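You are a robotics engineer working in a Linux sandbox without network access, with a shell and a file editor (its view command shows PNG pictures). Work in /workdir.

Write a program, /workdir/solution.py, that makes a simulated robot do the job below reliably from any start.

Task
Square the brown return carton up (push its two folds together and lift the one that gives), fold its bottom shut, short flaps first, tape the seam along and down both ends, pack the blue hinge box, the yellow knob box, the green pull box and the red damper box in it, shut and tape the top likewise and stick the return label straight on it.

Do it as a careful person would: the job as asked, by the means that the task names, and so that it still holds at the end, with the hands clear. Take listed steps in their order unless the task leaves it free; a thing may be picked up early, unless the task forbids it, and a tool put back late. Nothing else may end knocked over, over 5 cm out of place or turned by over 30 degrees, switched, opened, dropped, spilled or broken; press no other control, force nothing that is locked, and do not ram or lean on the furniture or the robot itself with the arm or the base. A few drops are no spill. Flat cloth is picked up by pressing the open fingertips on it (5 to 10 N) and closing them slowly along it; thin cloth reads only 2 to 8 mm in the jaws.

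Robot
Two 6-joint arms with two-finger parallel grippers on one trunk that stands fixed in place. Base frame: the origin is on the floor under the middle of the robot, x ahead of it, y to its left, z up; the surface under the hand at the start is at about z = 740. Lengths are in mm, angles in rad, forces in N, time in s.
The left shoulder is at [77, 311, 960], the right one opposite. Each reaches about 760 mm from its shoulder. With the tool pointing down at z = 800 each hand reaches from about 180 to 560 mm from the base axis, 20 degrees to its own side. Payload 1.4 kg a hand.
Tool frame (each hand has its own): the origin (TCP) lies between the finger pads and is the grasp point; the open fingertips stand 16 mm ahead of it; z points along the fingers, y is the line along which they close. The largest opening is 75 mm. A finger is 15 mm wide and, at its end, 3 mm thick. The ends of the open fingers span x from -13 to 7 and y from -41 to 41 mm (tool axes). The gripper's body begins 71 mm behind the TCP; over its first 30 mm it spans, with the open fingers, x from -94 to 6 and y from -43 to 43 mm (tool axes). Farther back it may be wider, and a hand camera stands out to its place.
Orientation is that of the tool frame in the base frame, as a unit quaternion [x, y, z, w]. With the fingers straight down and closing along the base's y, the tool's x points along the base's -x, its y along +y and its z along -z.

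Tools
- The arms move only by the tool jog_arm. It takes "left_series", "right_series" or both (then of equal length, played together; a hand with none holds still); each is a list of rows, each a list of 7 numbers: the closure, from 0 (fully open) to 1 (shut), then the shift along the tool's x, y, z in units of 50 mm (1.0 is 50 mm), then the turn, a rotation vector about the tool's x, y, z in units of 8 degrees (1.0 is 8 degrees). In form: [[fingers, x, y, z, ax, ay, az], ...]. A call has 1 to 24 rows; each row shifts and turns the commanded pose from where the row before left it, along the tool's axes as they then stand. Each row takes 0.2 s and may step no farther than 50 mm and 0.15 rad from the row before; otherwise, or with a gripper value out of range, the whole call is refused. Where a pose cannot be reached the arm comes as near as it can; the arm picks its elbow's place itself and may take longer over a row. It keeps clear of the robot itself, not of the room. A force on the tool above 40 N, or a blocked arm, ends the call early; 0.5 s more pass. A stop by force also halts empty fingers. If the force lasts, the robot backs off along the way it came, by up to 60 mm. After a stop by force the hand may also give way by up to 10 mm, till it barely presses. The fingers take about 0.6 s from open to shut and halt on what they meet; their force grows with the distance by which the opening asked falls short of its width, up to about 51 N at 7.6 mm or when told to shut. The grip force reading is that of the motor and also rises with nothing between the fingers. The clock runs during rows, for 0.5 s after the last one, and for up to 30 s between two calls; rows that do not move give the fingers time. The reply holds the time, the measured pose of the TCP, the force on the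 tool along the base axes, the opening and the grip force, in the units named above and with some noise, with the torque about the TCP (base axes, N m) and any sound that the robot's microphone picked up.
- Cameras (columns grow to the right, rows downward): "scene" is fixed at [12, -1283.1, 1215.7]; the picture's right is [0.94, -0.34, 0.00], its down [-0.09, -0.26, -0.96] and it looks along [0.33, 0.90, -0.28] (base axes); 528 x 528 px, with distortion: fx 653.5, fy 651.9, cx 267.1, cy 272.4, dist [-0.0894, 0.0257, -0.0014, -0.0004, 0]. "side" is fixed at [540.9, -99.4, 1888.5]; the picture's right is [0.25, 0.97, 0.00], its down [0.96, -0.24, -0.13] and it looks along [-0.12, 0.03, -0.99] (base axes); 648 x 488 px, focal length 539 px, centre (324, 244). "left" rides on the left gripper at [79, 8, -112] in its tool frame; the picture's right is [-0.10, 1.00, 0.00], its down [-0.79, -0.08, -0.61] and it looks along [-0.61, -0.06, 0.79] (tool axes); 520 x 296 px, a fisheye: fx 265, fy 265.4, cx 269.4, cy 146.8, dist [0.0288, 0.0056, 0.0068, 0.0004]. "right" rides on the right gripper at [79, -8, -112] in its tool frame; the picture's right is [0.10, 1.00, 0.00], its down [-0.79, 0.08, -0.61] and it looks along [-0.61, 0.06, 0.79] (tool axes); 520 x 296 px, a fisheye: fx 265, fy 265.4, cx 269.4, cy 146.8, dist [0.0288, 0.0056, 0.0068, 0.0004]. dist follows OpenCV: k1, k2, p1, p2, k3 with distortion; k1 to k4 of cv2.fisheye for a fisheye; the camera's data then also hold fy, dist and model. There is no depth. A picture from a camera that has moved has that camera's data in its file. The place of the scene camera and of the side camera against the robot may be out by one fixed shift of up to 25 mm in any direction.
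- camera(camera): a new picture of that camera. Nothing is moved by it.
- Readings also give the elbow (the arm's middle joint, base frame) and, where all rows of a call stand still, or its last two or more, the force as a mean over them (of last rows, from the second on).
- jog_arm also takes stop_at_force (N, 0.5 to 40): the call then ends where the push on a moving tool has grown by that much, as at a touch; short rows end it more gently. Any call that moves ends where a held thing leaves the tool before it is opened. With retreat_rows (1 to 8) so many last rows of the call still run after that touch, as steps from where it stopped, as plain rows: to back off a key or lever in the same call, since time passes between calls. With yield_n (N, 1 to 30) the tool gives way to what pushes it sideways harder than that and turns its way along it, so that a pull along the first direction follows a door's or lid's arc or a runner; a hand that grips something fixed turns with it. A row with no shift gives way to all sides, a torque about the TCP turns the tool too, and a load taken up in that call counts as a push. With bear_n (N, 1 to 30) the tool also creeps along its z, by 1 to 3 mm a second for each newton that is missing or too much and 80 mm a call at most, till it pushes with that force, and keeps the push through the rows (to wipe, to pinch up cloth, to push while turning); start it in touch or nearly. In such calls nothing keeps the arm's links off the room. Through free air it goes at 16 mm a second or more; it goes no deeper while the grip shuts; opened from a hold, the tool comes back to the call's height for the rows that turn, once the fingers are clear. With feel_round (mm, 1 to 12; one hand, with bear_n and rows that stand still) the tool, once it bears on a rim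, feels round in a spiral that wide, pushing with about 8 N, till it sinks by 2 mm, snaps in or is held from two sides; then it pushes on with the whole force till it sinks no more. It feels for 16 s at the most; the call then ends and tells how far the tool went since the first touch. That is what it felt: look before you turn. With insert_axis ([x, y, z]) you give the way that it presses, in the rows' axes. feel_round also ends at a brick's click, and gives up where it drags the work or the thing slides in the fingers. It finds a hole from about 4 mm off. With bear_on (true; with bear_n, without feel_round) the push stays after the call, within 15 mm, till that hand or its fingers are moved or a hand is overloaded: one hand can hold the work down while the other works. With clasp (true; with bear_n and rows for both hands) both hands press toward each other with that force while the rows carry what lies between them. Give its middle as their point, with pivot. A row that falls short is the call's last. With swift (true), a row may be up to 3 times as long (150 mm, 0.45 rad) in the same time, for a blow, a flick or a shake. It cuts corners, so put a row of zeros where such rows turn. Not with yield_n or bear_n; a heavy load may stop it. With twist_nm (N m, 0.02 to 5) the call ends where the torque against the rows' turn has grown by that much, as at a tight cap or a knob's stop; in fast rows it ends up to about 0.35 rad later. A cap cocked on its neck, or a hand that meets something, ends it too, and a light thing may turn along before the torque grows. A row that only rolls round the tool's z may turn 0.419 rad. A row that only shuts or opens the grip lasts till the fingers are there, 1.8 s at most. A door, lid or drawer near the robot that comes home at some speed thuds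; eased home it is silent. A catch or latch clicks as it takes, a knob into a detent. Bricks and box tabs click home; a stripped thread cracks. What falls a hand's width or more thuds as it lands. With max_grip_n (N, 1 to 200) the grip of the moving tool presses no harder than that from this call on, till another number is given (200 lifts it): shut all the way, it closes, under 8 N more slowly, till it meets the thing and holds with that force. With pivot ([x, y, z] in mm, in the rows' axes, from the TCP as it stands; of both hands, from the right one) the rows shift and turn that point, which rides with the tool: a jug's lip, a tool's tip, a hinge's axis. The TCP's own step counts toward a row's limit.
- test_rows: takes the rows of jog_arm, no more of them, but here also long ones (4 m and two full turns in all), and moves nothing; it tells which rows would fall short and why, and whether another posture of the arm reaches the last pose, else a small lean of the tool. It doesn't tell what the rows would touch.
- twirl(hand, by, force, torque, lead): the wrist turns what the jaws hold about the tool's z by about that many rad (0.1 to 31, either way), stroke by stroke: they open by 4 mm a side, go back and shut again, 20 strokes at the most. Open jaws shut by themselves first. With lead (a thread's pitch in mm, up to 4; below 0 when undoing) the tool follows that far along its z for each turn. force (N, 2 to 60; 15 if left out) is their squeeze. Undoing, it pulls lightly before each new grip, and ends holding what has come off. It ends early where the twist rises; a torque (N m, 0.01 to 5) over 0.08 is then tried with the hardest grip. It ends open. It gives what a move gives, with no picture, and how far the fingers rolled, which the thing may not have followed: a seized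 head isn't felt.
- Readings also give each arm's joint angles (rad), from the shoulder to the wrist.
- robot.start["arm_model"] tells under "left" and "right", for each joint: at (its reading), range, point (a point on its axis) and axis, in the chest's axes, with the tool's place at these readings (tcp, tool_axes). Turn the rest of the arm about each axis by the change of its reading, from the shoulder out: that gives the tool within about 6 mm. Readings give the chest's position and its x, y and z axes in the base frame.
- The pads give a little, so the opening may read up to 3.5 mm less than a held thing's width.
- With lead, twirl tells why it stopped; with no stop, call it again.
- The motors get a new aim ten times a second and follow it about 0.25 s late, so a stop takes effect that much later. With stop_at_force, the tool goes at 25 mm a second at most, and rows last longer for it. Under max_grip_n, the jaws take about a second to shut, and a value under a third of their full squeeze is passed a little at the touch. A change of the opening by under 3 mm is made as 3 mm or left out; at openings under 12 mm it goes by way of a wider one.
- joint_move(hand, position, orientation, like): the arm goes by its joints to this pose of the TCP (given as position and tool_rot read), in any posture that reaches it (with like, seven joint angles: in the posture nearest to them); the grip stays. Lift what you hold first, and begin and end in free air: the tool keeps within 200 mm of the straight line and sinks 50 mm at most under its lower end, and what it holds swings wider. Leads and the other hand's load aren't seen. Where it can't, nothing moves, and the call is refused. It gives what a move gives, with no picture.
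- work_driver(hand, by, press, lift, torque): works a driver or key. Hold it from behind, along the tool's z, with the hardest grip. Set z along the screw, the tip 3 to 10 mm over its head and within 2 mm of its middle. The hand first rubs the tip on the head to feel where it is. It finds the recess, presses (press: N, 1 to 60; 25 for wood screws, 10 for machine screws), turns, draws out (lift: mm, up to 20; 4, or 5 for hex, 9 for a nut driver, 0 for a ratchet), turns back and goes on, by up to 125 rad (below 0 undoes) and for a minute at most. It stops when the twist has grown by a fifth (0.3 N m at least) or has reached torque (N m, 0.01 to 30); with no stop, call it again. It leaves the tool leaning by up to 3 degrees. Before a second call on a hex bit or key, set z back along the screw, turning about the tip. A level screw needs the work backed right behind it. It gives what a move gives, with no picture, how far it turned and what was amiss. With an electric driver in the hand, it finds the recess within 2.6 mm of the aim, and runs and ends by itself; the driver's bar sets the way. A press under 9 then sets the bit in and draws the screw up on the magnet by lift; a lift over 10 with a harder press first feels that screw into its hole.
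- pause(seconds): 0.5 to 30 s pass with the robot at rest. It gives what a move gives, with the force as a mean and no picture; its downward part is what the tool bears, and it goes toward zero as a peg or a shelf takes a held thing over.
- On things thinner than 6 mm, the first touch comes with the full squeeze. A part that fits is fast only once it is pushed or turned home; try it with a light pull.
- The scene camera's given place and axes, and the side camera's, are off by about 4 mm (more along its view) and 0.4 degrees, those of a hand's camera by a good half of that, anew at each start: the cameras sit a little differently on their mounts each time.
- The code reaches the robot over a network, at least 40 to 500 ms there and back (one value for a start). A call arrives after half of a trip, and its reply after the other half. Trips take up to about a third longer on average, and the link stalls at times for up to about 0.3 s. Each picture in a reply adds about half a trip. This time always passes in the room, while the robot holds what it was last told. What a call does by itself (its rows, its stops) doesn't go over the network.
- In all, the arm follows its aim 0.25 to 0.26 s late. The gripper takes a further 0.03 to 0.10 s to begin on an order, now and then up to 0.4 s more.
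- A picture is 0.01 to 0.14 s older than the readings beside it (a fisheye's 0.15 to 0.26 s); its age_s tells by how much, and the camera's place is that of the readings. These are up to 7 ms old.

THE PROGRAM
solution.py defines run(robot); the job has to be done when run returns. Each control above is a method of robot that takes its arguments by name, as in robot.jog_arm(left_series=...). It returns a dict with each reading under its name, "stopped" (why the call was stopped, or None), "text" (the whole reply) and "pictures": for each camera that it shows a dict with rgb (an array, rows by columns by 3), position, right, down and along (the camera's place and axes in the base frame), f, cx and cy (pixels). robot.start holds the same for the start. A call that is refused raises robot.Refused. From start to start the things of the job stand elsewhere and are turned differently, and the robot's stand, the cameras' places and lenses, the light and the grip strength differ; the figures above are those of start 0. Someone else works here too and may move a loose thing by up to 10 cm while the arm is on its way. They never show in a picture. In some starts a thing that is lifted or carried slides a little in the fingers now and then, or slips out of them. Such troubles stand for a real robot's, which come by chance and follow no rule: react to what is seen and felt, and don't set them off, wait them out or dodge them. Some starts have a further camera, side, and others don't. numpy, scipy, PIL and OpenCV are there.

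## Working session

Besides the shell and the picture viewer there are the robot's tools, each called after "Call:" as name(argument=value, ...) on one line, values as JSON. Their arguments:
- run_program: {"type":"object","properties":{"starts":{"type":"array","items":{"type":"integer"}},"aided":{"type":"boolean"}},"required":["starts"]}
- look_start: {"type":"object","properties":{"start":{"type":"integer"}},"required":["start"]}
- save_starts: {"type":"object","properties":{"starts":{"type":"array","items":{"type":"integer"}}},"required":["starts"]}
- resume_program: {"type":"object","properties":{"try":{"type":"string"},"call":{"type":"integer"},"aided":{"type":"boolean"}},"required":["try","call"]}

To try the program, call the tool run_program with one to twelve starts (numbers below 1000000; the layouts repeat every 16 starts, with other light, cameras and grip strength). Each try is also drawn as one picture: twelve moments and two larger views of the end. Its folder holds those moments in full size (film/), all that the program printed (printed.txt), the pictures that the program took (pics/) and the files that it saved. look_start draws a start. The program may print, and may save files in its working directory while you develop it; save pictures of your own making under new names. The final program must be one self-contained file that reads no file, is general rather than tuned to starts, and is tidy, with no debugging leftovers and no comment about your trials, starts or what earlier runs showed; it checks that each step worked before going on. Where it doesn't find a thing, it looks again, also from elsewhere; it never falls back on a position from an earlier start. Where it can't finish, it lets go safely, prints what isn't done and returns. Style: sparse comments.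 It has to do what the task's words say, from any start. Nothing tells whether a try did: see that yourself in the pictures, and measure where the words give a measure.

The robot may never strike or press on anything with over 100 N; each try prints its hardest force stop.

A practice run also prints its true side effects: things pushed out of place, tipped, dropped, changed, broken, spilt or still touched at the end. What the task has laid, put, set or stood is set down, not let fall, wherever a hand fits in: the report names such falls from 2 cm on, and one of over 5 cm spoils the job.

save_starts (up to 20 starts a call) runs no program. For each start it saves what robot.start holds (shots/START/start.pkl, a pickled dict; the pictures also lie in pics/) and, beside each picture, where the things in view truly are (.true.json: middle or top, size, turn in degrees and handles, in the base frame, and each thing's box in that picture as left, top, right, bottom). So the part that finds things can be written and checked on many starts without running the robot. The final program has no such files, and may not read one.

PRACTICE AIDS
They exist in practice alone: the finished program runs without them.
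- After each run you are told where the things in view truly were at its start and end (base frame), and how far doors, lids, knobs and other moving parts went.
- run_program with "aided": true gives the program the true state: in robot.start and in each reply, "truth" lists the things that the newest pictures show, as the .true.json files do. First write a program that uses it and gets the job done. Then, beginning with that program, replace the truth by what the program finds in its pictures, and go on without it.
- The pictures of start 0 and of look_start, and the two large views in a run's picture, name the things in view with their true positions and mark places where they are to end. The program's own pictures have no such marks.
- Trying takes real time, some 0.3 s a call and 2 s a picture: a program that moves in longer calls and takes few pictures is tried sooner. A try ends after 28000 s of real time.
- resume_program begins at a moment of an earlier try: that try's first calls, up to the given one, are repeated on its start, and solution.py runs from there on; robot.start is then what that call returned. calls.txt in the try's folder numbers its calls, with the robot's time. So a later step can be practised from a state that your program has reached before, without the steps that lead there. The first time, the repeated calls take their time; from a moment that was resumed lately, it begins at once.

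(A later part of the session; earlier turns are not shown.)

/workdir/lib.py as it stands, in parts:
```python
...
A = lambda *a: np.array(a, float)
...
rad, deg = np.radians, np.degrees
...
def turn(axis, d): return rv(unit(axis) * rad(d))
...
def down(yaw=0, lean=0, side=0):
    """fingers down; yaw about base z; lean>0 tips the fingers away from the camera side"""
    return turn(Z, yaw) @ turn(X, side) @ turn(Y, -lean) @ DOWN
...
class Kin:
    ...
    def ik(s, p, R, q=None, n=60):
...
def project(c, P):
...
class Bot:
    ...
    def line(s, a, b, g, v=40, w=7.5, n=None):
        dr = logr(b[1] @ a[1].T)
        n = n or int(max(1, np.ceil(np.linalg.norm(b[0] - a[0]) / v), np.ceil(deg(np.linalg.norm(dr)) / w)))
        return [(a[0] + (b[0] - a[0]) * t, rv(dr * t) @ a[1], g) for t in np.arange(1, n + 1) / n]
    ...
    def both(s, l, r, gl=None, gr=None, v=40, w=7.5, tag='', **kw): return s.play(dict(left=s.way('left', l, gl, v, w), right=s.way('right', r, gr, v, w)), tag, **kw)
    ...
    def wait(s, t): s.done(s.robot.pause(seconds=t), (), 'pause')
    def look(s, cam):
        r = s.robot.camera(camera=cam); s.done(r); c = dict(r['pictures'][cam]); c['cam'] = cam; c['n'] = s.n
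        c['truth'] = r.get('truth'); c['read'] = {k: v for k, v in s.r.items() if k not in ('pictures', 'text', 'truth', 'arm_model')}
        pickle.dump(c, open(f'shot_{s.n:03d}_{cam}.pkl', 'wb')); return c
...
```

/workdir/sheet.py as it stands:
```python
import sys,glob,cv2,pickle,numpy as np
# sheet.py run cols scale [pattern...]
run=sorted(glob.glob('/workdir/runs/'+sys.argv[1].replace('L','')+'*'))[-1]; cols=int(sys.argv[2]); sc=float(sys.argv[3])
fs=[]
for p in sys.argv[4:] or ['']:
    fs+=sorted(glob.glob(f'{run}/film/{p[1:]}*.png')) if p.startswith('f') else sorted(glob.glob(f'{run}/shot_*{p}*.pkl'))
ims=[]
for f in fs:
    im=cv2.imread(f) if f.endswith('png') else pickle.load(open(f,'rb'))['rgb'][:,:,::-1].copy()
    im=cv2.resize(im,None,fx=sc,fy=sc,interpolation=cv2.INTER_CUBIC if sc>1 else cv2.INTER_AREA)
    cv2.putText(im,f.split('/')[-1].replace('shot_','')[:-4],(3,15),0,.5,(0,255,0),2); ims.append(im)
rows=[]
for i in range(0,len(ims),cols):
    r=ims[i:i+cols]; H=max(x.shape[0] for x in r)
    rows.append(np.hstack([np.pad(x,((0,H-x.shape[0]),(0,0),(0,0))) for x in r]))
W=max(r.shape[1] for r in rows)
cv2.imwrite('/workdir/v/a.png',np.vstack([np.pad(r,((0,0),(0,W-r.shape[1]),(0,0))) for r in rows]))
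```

View /workdir/v/a.png

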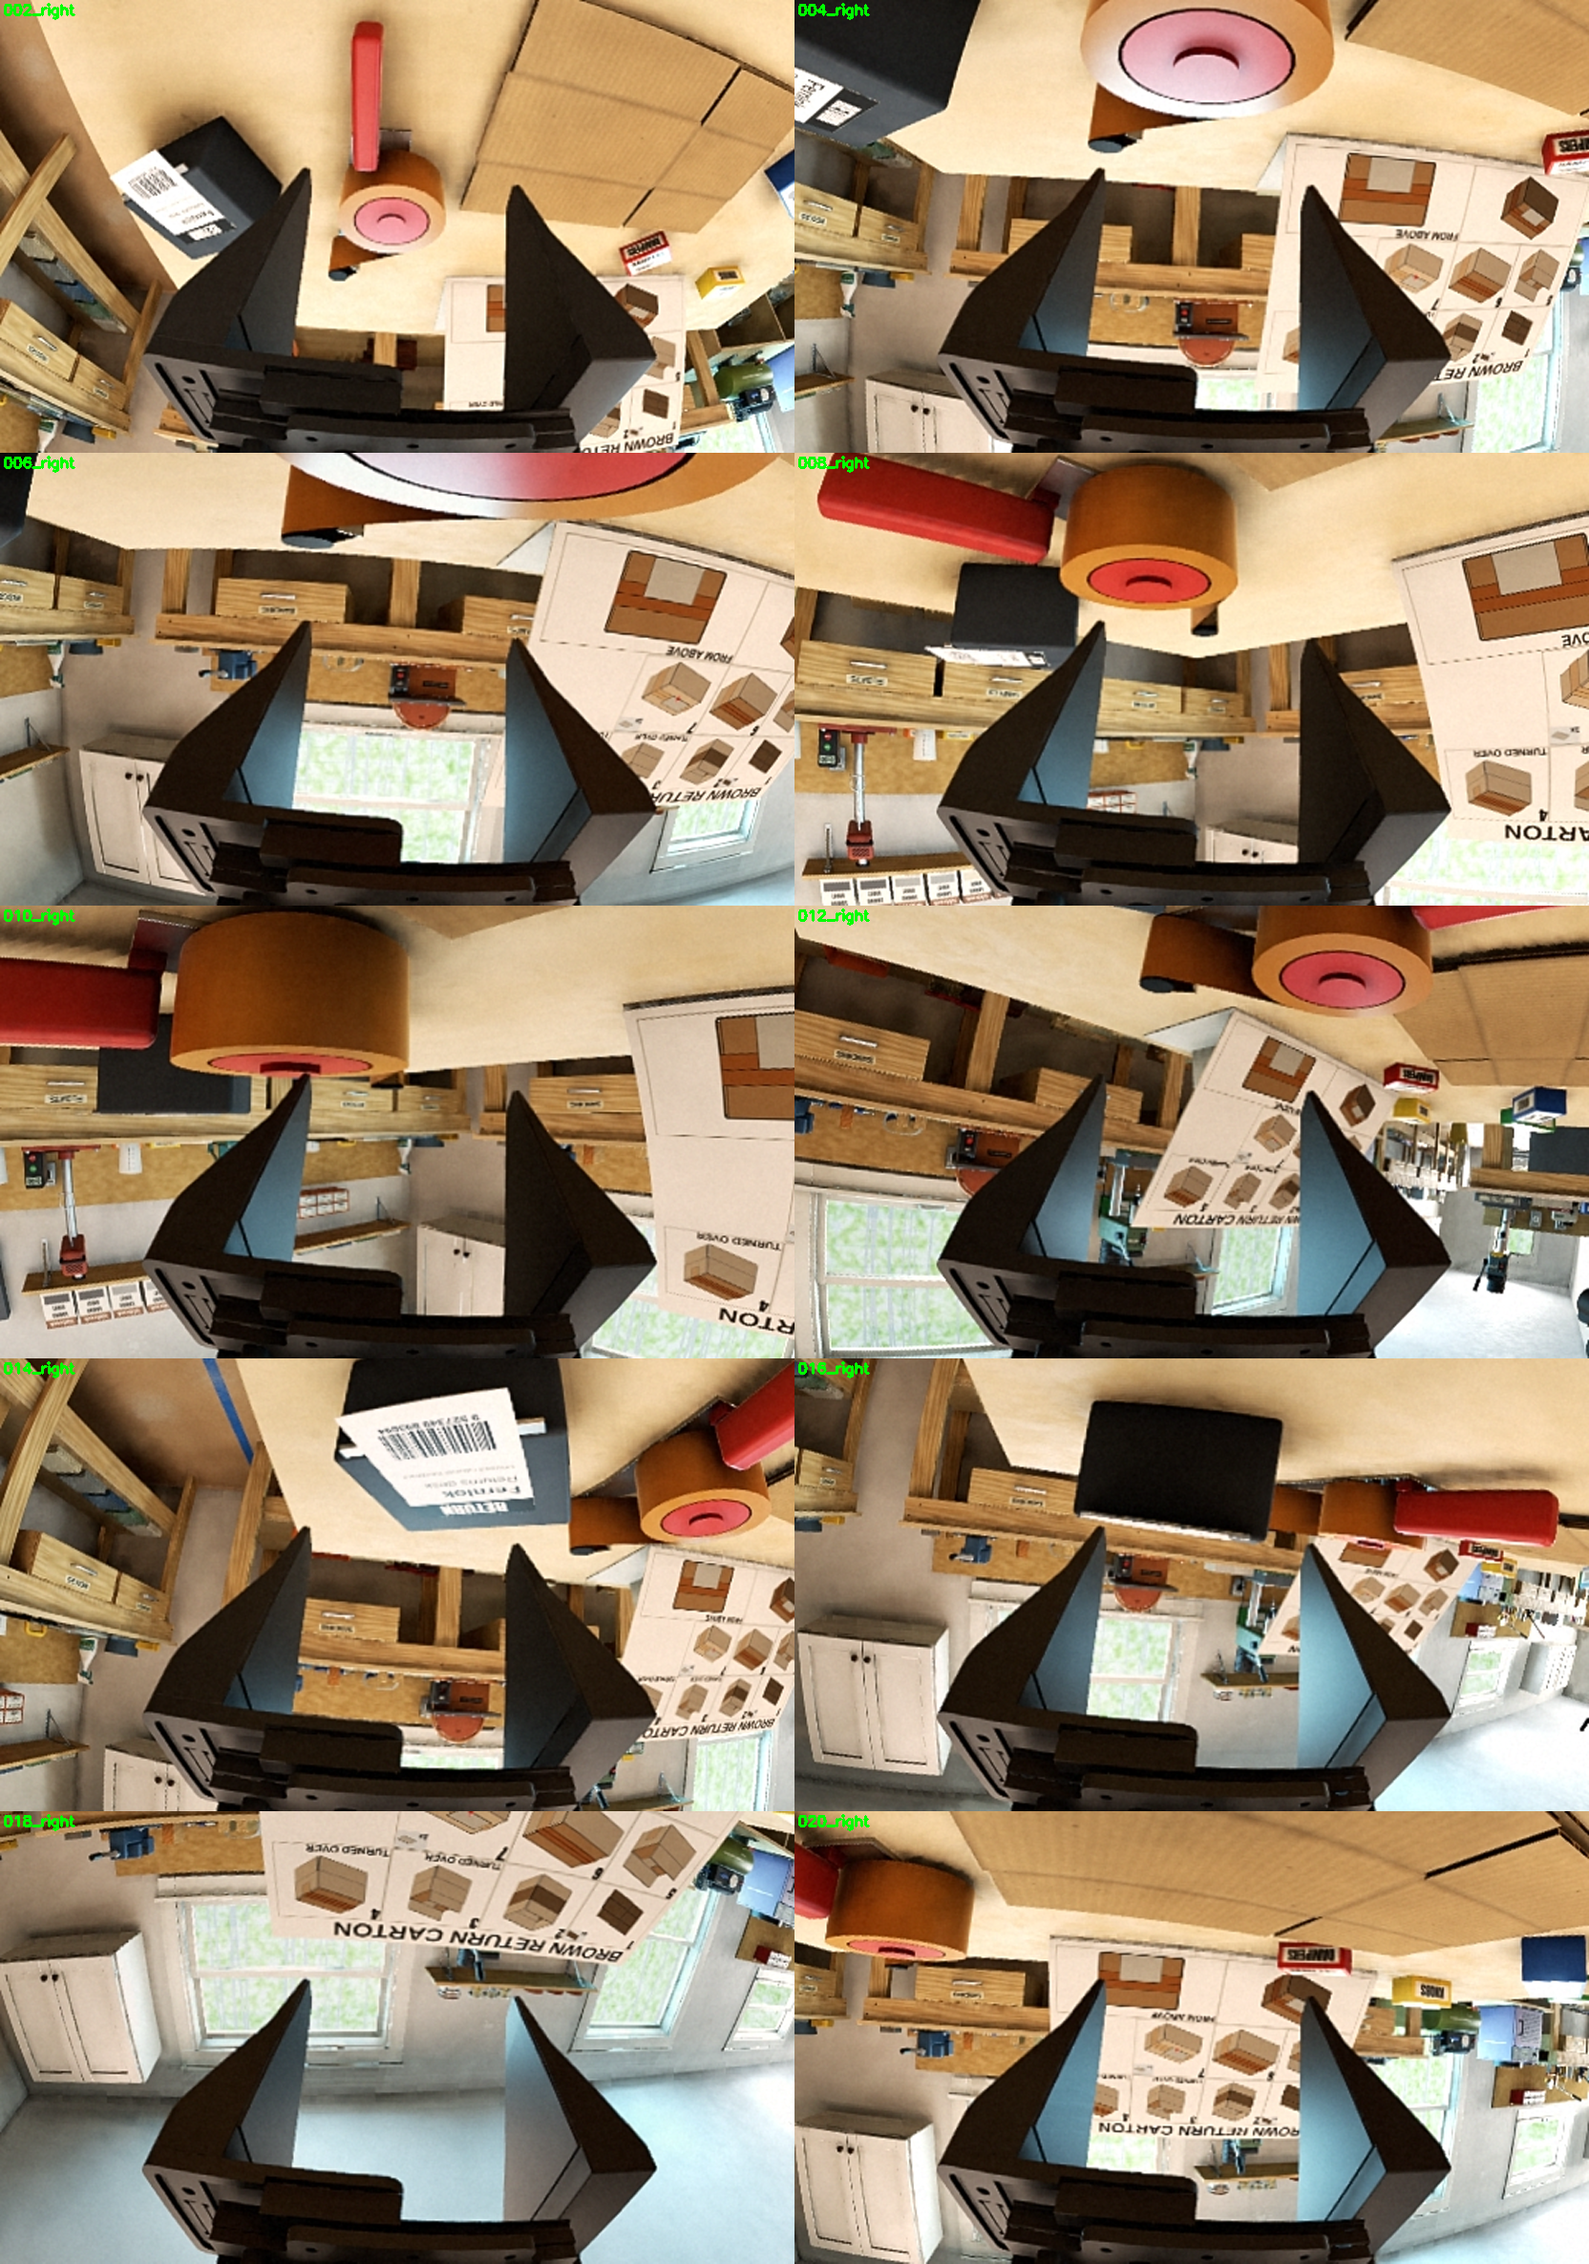

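```bash
cd /workdir; python3 - <<'E'
from lib import *
L=lambda n:pickle.load(open(f'runs/004_start1/shot_{n:03d}_right.pkl','rb'))['rgb'][::-1,::-1,::-1]
def z(im,x,y,w,h,f): return cv2.resize(im[y:y+h,x:x+w],None,fx=f,fy=f,interpolation=cv2.INTER_CUBIC)
g=lambda im:(255*(im/255.)**.6).astype(np.uint8)
r1=np.hstack([g(z(L(4),220,180,130,70,4)),g(z(L(6),220,226,130,70,4)),g(z(L(2),240,100,65,35,8))])
r2=np.hstack([z(L(6),0,50,156,200,3)[:600,:420],z(L(18),40,176,285,120,4)[:480].repeat(1,0)[np.clip(np.arange(600),0,479)]])
ims=[]
for i in (0,2,8,6,12,13):
    s=pickle.load(open(f'shots/{i}/start.pkl','rb')); c=s['pictures']['side']
    t=[t for t in json.load(open(f'shots/{i}/pics/000_side.true.json'))['things'] if 'gun' in t['name']][0]
    R=turn(Z,t['yaw']); u,v=np.meshgrid(np.arange(-90,90,180/260),np.arange(180,-180,-180/260))
    P=np.c_[v.ravel(),-u.ravel(),np.zeros(u.size)+20]@R.T+t['centre']
    m=project(c,P).astype(np.float32).reshape(*u.shape,2); ims.append(g(cv2.remap(c['rgb'],m,None,cv2.INTER_CUBIC)[:,:,::-1]))
    print(t)
r3=np.hstack(ims); W=min(r.shape[1] for r in (r1,r2,r3))
cv2.imwrite('v/a.png',np.vstack([r[:,:W] for r in (r1,r2[:480],r3)]))
E
```

```text
{'name': 'red tape gun', 'centre': [468.0, -315.0, 769.0], 'size': [307.0, 125.0, 58.0], 'yaw': -12.0, 'tilt': 0, 'foot_top_z': [740.0, 798.0], 'handles': [[373.0, -312.0, 769.0]], 'box': [184, 233, 250, 385]}Traceback (most recent call last):
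  File "<stdin>", line 10, in <module>
IndexError: list index out of range
```

View /workdir/v/a.png

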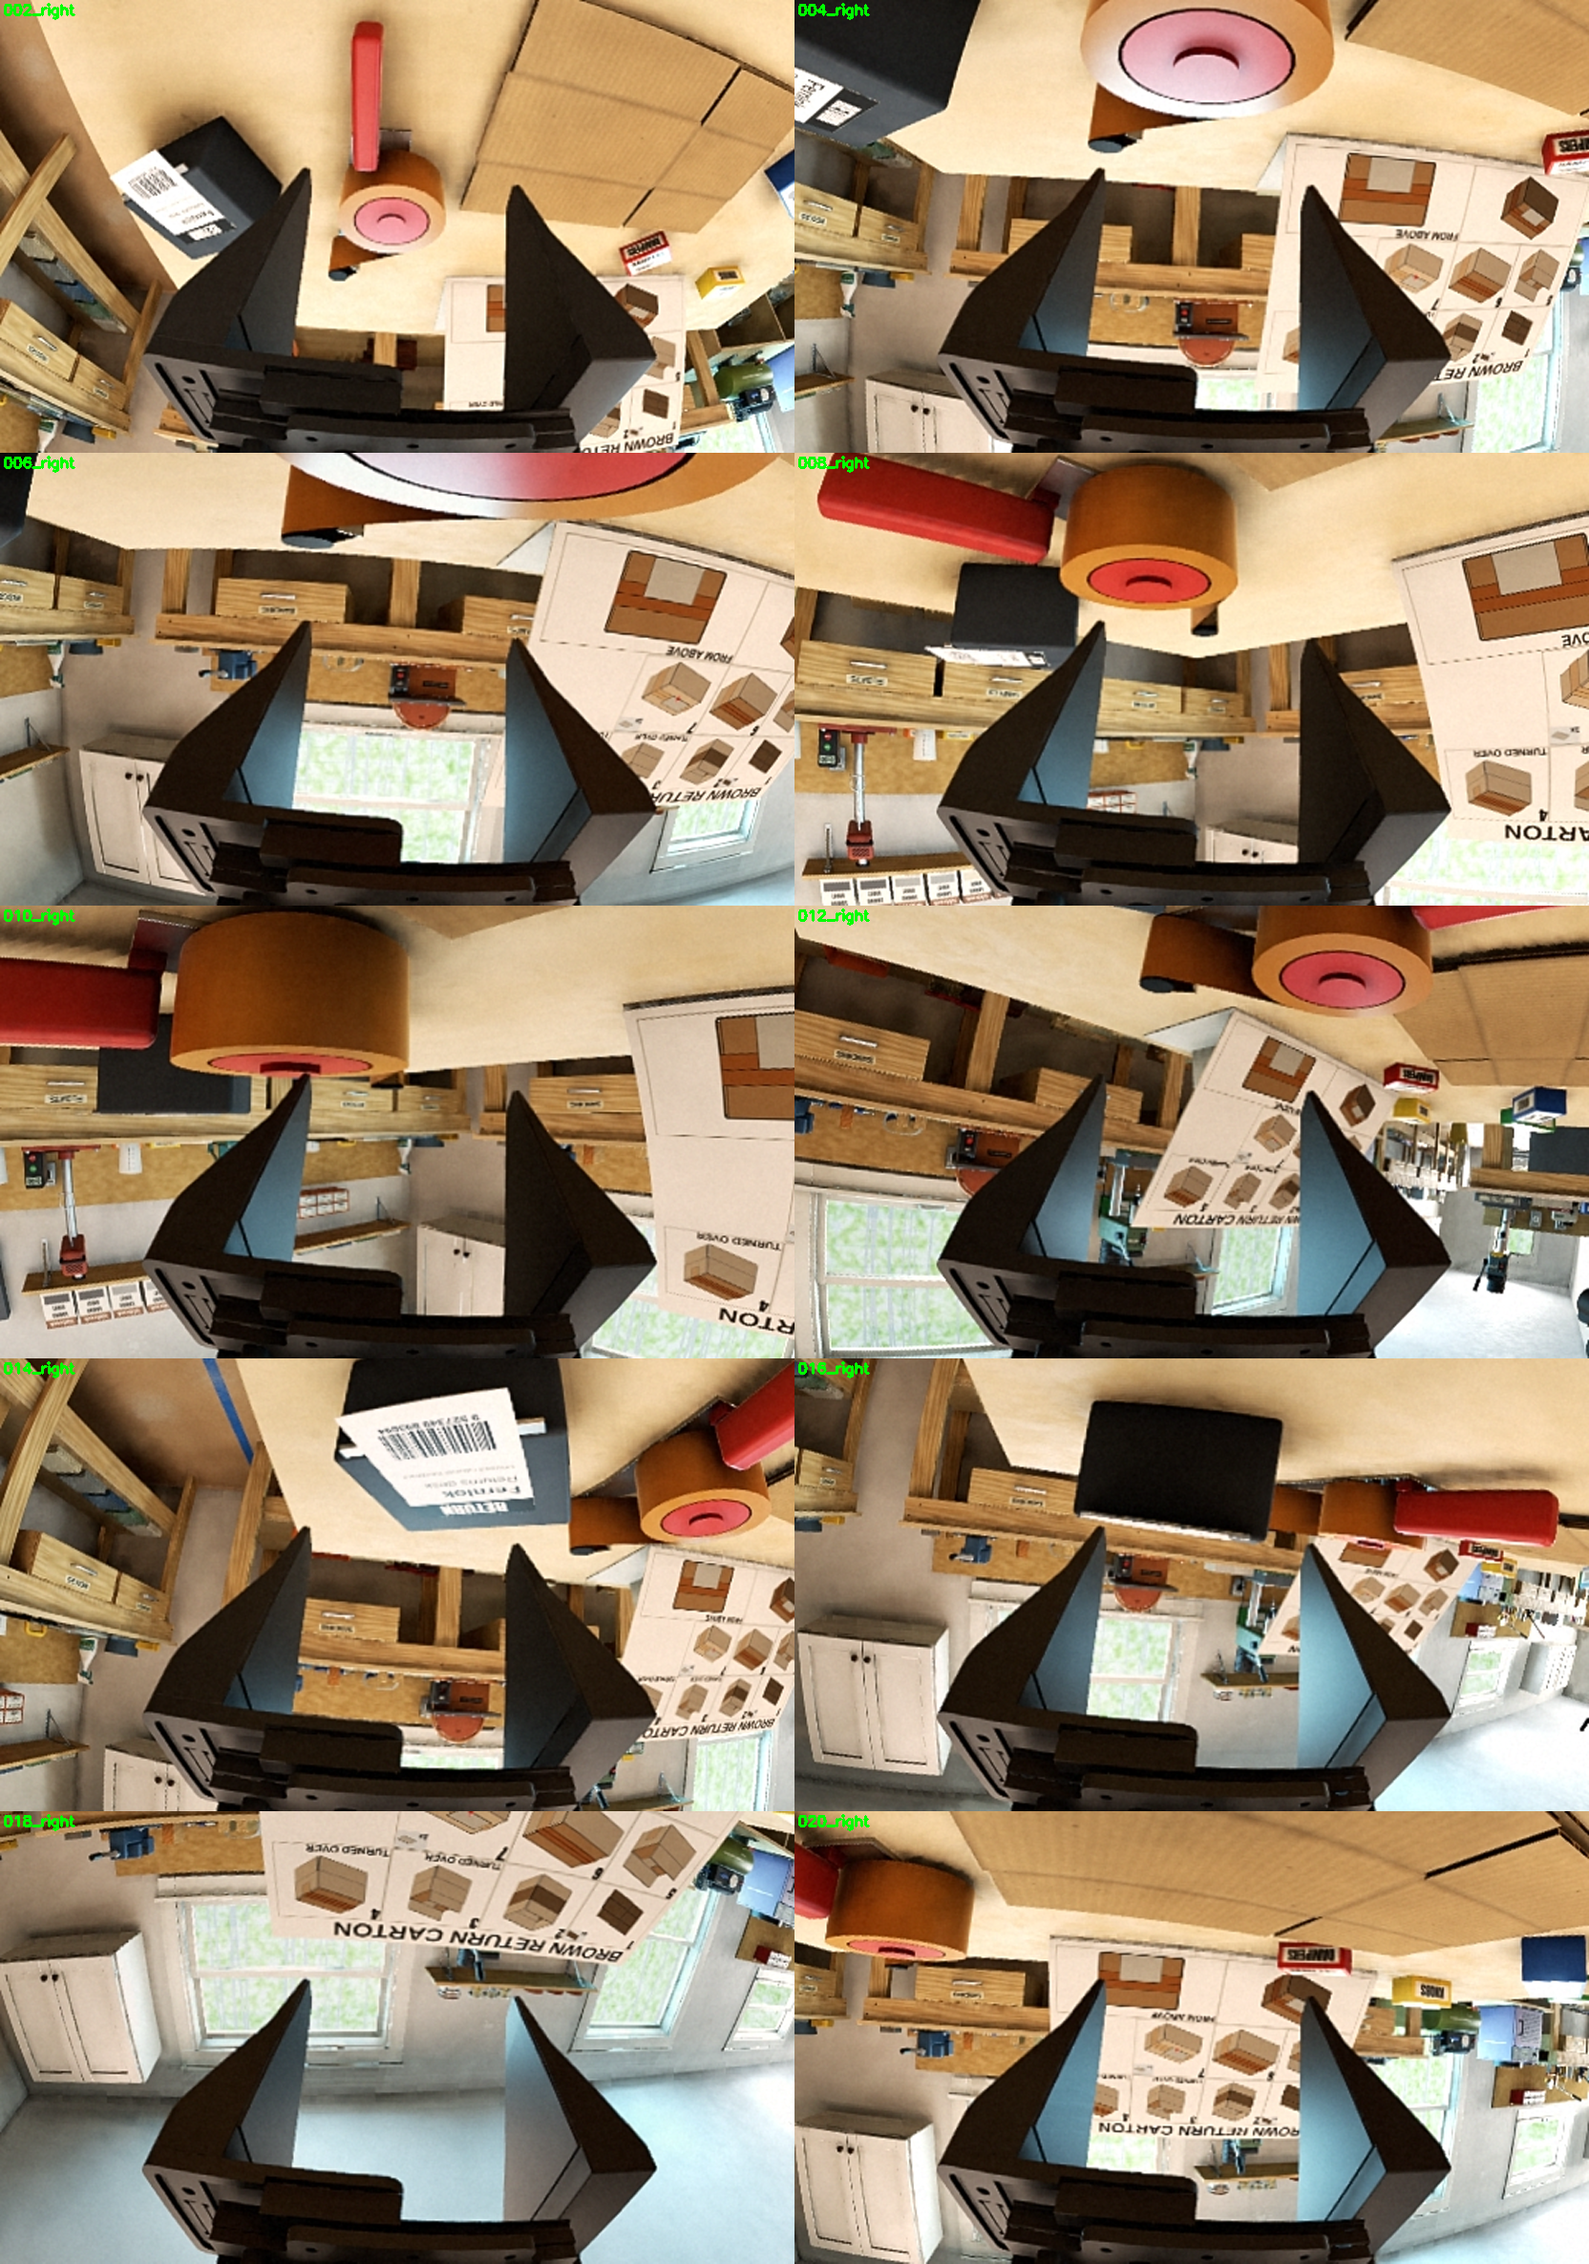

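```bash
cd /workdir; rm -f v/a.png; sed -i '2a import os; os.path.exists("/workdir/v/a.png") and os.remove("/workdir/v/a.png")' sheet.py; python3 - <<'E'
from lib import *
L=lambda n:pickle.load(open(f'runs/004_start1/shot_{n:03d}_right.pkl','rb'))['rgb'][::-1,::-1,::-1]
def z(im,x,y,w,h,f): return cv2.resize(im[y:y+h,x:x+w],None,fx=f,fy=f,interpolation=cv2.INTER_CUBIC)
g=lambda im:(255*(im/255.)**.6).astype(np.uint8)
r1=np.hstack([g(z(L(4),220,180,130,70,4)),g(z(L(6),220,226,130,70,4)),g(z(L(2),240,100,65,35,8))])
r2=np.hstack([z(L(6),0,60,140,160,3),z(L(18),40,176,285,120,4)])
ims=[]
for i in (0,3,6,12,13,14):
    s=pickle.load(open(f'shots/{i}/start.pkl','rb')); c=s['pictures']['side']
    t=[t for t in json.load(open(f'shots/{i}/pics/000_side.true.json'))['things'] if 'gun' in t['name']][0]
    R=turn(Z,t['yaw']); u,v=np.meshgrid(np.arange(-90,90,180/260),np.arange(180,-180,-180/260))
    P=np.c_[v.ravel(),-u.ravel(),np.zeros(u.size)+20]@R.T+t['centre']
    m=project(c,P).astype(np.float32).reshape(*u.shape,2); ims.append(g(cv2.remap(c['rgb'],m,None,cv2.INTER_CUBIC)[:,:,::-1]))
    print(t['size'],R.T@(np.array(t['handles'][0])-t['centre']))
r3=np.hstack(ims); W=min(r.shape[1] for r in (r1,r2,r3))
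cv2.imwrite('v/a.png',np.vstack([r[:,:W] for r in (r1,r2[:480],r3)]))
E
```

```text
[307.0, 125.0, 58.0] [-93.5 -16.8   0. ]
[307.0, 125.0, 58.0] [-93.4 -17.    0. ]
[307.0, 125.0, 58.0] [-93.5 -17.1   0. ]
[307.0, 125.0, 58.0] [-93.2 -17.6   0. ]
[307.0, 125.0, 58.0] [-93.  -17.5   0. ]
[307.0, 125.0, 58.0] [-93.4 -16.5   0. ]
```

View /workdir/v/a.png

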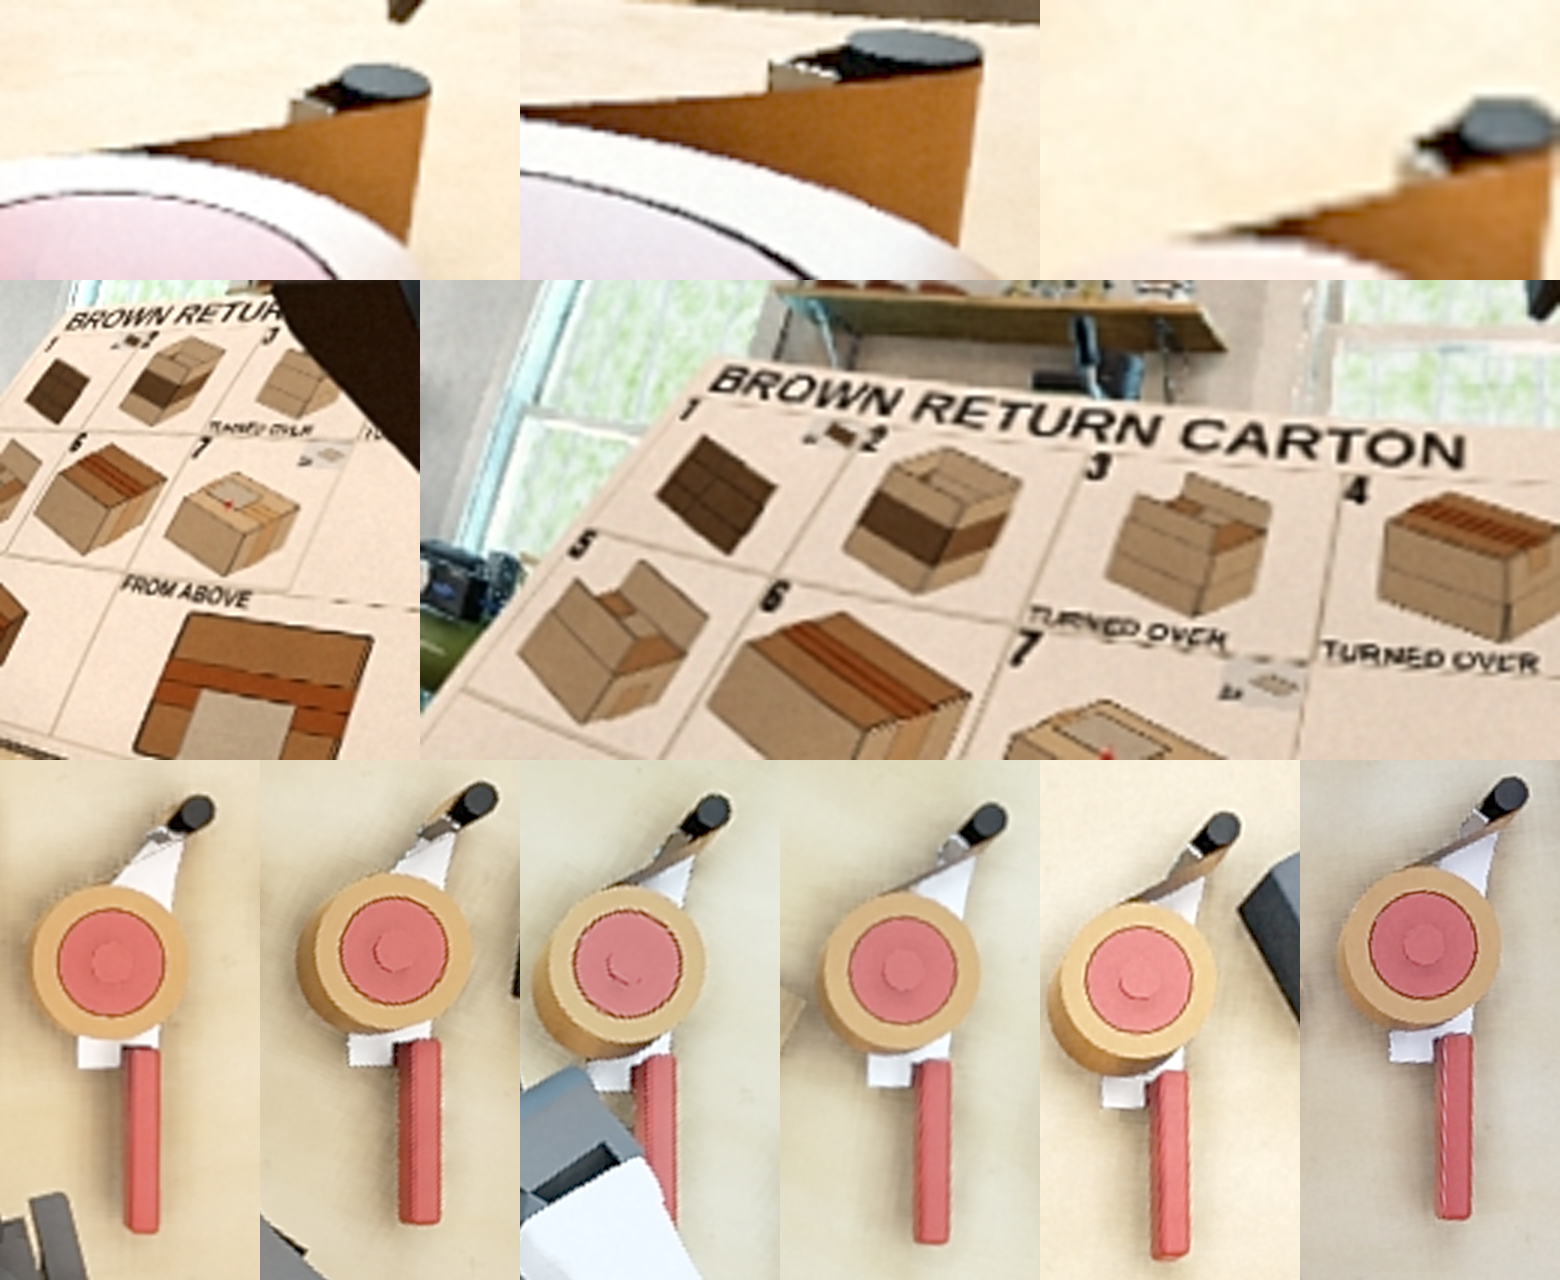

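```bash
cd /workdir; cat > solution.py <<'E'
import sys; sys.path.insert(0,'/workdir')
from lib import *
def run(robot):
    b=Bot(robot); rng=np.random.default_rng(1)
    b.look('side'); b.look('scene')
    for k in range(22):
        tg={}
        for h,sg in (('left',1),('right',-1)):
            while True:
                p=A(rng.uniform(280,560),sg*rng.uniform(130,450),rng.uniform(860,1020))
                aim=deg(np.arctan2(50-p[1],650-p[0]))
                R=down(aim+rng.uniform(-50,50),rng.uniform(-15,40),rng.uniform(-35,35))
                if p[2]-(R@A(79,0,-112))[2]*-1<880: continue
                a=b.cmd[h]; q=b.q(h); ok=True
                for pp,RR,_ in b.line(a,(p,R),0):
                    q,e=b.kin[h].ik(pp,RR,q)
                    if e>.5 or (np.minimum(q-b.kin[h].rng[:,0],b.kin[h].rng[:,1]-q)<.05).any(): ok=False;break
                if ok: break
            tg[h]=[(p,R)]
        b.both(tg['left'],tg['right']); b.wait(.5); b.look('left'); b.look('right')
E
```

```text
(no output)
```

Call:
run_program(starts=[1,12], aided=true)

```text
start 1: the program ran to its end; ended at 80 s after 90 calls; force stops 0; side effects: none; picture: runs/005_start1/film.png
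truly, at the start (base frame, mm): brown return carton middle [509.0, 154.0, 742.0], turned -93.0 degrees; blue hinge box middle [502.0, 345.0, 759.0], turned 64.0 degrees; brown return carton inside top [464.0, 156.0, 818.0], turned -93.0 degrees; yellow knob box middle [750.0, 413.0, 759.0], turned 97.0 degrees; green pull box middle [523.0, 512.0, 755.0], turned -48.0 degrees; red damper box middle [682.0, 186.0, 754.0], turned 134.0 degrees; return label middle [572.0, -398.0, 815.0], turned -61.0 degrees; brown return carton back bottom flap middle [413.0, 9.0, 751.0], turned to 0.0 degrees (shut 90.0, open 0.0); brown return carton right bottom flap middle [416.0, -27.0, 744.0], turned to -0.0 degrees (shut 90.0, open 0.0); brown return carton back wall middle [502.0, 5.0, 751.0], turned to 178.0 degrees (shut 90.0, open 0.0); brown return carton right wall middle [501.0, -31.0, 744.0], turned to 2.0 degrees (shut 90.0, open 0.0); brown return carton front bottom flap middle [420.0, 158.0, 742.0], turned to 0.0 degrees (shut 90.0, open 0.0); brown return carton left bottom flap middle [425.0, 193.0, 748.0], turned to 0.0 degrees (shut 90.0, open 0.0); brown return carton right top flap middle [585.0, -34.0, 744.0], turned to -0.0 degrees (shut 90.0, open 0.0); brown return carton back top flap middle [591.0, 1.0, 751.0], turned to 0.0 degrees (shut 90.0, open 0.0); brown return carton left wall middle [510.0, 189.0, 748.0], turned to 2.0 degrees (shut 90.0, open 0.0)
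truly, at the end (base frame, mm): brown return carton middle [509.0, 154.0, 742.0], turned -93.0 degrees; blue hinge box middle [502.0, 345.0, 759.0], turned 64.0 degrees; brown return carton inside top [464.0, 156.0, 818.0], turned -93.0 degrees; yellow knob box middle [750.0, 413.0, 759.0], turned 97.0 degrees; green pull box middle [523.0, 512.0, 755.0], turned -48.0 degrees; red damper box middle [682.0, 186.0, 754.0], turned 134.0 degrees; return label middle [572.0, -398.0, 815.0], turned -61.0 degrees; brown return carton left bottom flap middle [425.0, 193.0, 748.0], turned to 0.0 degrees (shut 90.0, open 0.0); brown return carton front bottom flap middle [420.0, 158.0, 742.0], turned to 0.0 degrees (shut 90.0, open 0.0); brown return carton left wall middle [510.0, 189.0, 748.0], turned to 2.0 degrees (shut 90.0, open 0.0); red tape gun middle [567.0, -196.0, 769.0], turned 2.0 degrees; brown return carton right bottom flap middle [416.0, -27.0, 744.0], turned to -0.0 degrees (shut 90.0, open 0.0); label feeder middle [595.0, -386.0, 777.0], turned -61.0 degrees; brown return carton back bottom flap middle [413.0, 9.0, 751.0], turned to 0.0 degrees (shut 90.0, open 0.0); brown return carton left top flap middle [595.0, 186.0, 748.0], turned to 0.0 degrees (shut 90.0, open 0.0); brown return carton right wall middle [501.0, -31.0, 744.0], turned to 2.0 degrees (shut 90.0, open 0.0)
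truly, parts that move: brown return carton back bottom flap turns from 90 (shut) to 0 (open) degrees: 0 at the start, 0 to 0 on the way, 0 at the end; brown return carton right bottom flap turns from 90 (shut) to 0 (open) degrees: -0 at the start, -0 to -0 on the way, -0 at the end; brown return carton back wall turns from 90 (shut) to 0 (open) degrees: 178 at the start, 178 to 178 on the way, 178 at the end; brown return carton right wall turns from 90 (shut) to 0 (open) degrees: 2 at the start, 2 to 2 on the way, 2 at the end; brown return carton front bottom flap turns from 90 (shut) to 0 (open) degrees: 0 at the start, 0 to 0 on the way, 0 at the end; brown return carton left bottom flap turns from 90 (shut) to 0 (open) degrees: 0 at the start, 0 to 0 on the way, 0 at the end; brown return carton right top flap turns from 90 (shut) to 0 (open) degrees: -0 at the start, -0 to -0 on the way, -0 at the end; brown return carton back top flap turns from 90 (shut) to 0 (open) degrees: 0 at the start, 0 to 0 on the way, 0 at the end

start 12: the program ran to its end; ended at 111 s after 90 calls; force stops 0; side effects: none; picture: runs/005_start12/film.png
truly, at the start (base frame, mm): brown return carton middle [430.0, 133.0, 742.0], turned -94.0 degrees; blue hinge box middle [457.0, 318.0, 759.0], turned 5.0 degrees; brown return carton inside top [386.0, 137.0, 818.0], turned -94.0 degrees; yellow knob box middle [555.0, 435.0, 759.0], turned 135.0 degrees; green pull box middle [685.0, 58.0, 755.0], turned -119.0 degrees; red damper box middle [673.0, 280.0, 754.0], turned -76.0 degrees; return label middle [547.0, -405.0, 815.0], turned -90.0 degrees; brown return carton back bottom flap middle [330.0, -9.0, 751.0], turned to 0.0 degrees (shut 90.0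, open 0.0); brown return carton back wall middle [418.0, -16.0, 751.0], turned to 178.0 degrees (shut 90.0, open 0.0); brown return carton left bottom flap middle [348.0, 175.0, 748.0], turned to 0.0 degrees (shut 90.0, open 0.0); brown return carton left wall middle [433.0, 168.0, 748.0], turned to 2.0 degrees (shut 90.0, open 0.0); brown return carton front bottom flap middle [341.0, 140.0, 742.0], turned to 0.0 degrees (shut 90.0, open 0.0); brown return carton back top flap middle [507.0, -23.0, 751.0], turned to 0.0 degrees (shut 90.0, open 0.0); brown return carton left top flap middle [517.0, 162.0, 748.0], turned to 0.0 degrees (shut 90.0, open 0.0); brown return carton front top flap middle [519.0, 126.0, 742.0], turned to 0.0 degrees (shut 90.0, open 0.0); red tape gun middle [545.0, -205.0, 769.0], turned 24.0 degrees
truly, at the end (base frame, mm): brown return carton middle [430.0, 133.0, 742.0], turned -94.0 degrees; blue hinge box middle [457.0, 318.0, 759.0], turned 5.0 degrees; brown return carton inside top [386.0, 137.0, 818.0], turned -94.0 degrees; yellow knob box middle [555.0, 435.0, 759.0], turned 135.0 degrees; green pull box middle [685.0, 58.0, 755.0], turned -119.0 degrees; red damper box middle [673.0, 280.0, 754.0], turned -76.0 degrees; return label middle [547.0, -405.0, 815.0], turned -90.0 degrees; brown return carton left bottom flap middle [348.0, 175.0, 748.0], turned to 0.0 degrees (shut 90.0, open 0.0); brown return carton left wall middle [433.0, 168.0, 748.0], turned to 2.0 degrees (shut 90.0, open 0.0); brown return carton front bottom flap middle [341.0, 140.0, 742.0], turned to 0.0 degrees (shut 90.0, open 0.0); red tape gun middle [545.0, -205.0, 769.0], turned 24.0 degrees; brown return carton right wall middle [416.0, -51.0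, 744.0], turned to 2.0 degrees (shut 90.0, open 0.0); label feeder middle [573.0, -404.0, 777.0], turned -90.0 degrees; brown return carton left top flap middle [517.0, 162.0, 748.0], turned to 0.0 degrees (shut 90.0, open 0.0); brown return carton back bottom flap middle [330.0, -9.0, 751.0], turned to 0.0 degrees (shut 90.0, open 0.0); brown return carton back wall middle [418.0, -16.0, 751.0], turned to 178.0 degrees (shut 90.0, open 0.0)
truly, parts that move: brown return carton back bottom flap turns from 90 (shut) to 0 (open) degrees: 0 at the start, 0 to 0 on the way, 0 at the end; brown return carton back wall turns from 90 (shut) to 0 (open) degrees: 178 at the start, 178 to 178 on the way, 178 at the end; brown return carton left bottom flap turns from 90 (shut) to 0 (open) degrees: 0 at the start, 0 to 0 on the way, 0 at the end; brown return carton left wall turns from 90 (shut) to 0 (open) degrees: 2 at the start, 2 to 2 on the way, 2 at the end; brown return carton front bottom flap turns from 90 (shut) to 0 (open) degrees: 0 at the start, 0 to 0 on the way, 0 at the end; brown return carton back top flap turns from 90 (shut) to 0 (open) degrees: 0 at the start, 0 to 0 on the way, 0 at the end; brown return carton left top flap turns from 90 (shut) to 0 (open) degrees: 0 at the start, 0 to 0 on the way, 0 at the end; brown return carton front top flap turns from 90 (shut) to 0 (open) degrees: 0 at the start, 0 to 0 on the way, 0 at the end
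```

```bash
cd /workdir; ls -l --time-style=full-iso runs/*/s0.pkl runs/*/log.txt | cut -c30-; ./ll | grep -v lag | head
```

```text
921 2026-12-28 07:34:14.838809420 +0000 runs/004_start1/log.txt
768 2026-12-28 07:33:58.091742888 +0000 runs/004_start1/s0.pkl
053 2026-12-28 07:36:58.207060183 +0000 runs/005_start1/log.txt
768 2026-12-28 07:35:50.383549235 +0000 runs/005_start1/s0.pkl
056 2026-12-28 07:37:11.689832600 +0000 runs/005_start12/log.txt
742 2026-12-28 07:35:50.172954388 +0000 runs/005_start12/s0.pkl
```

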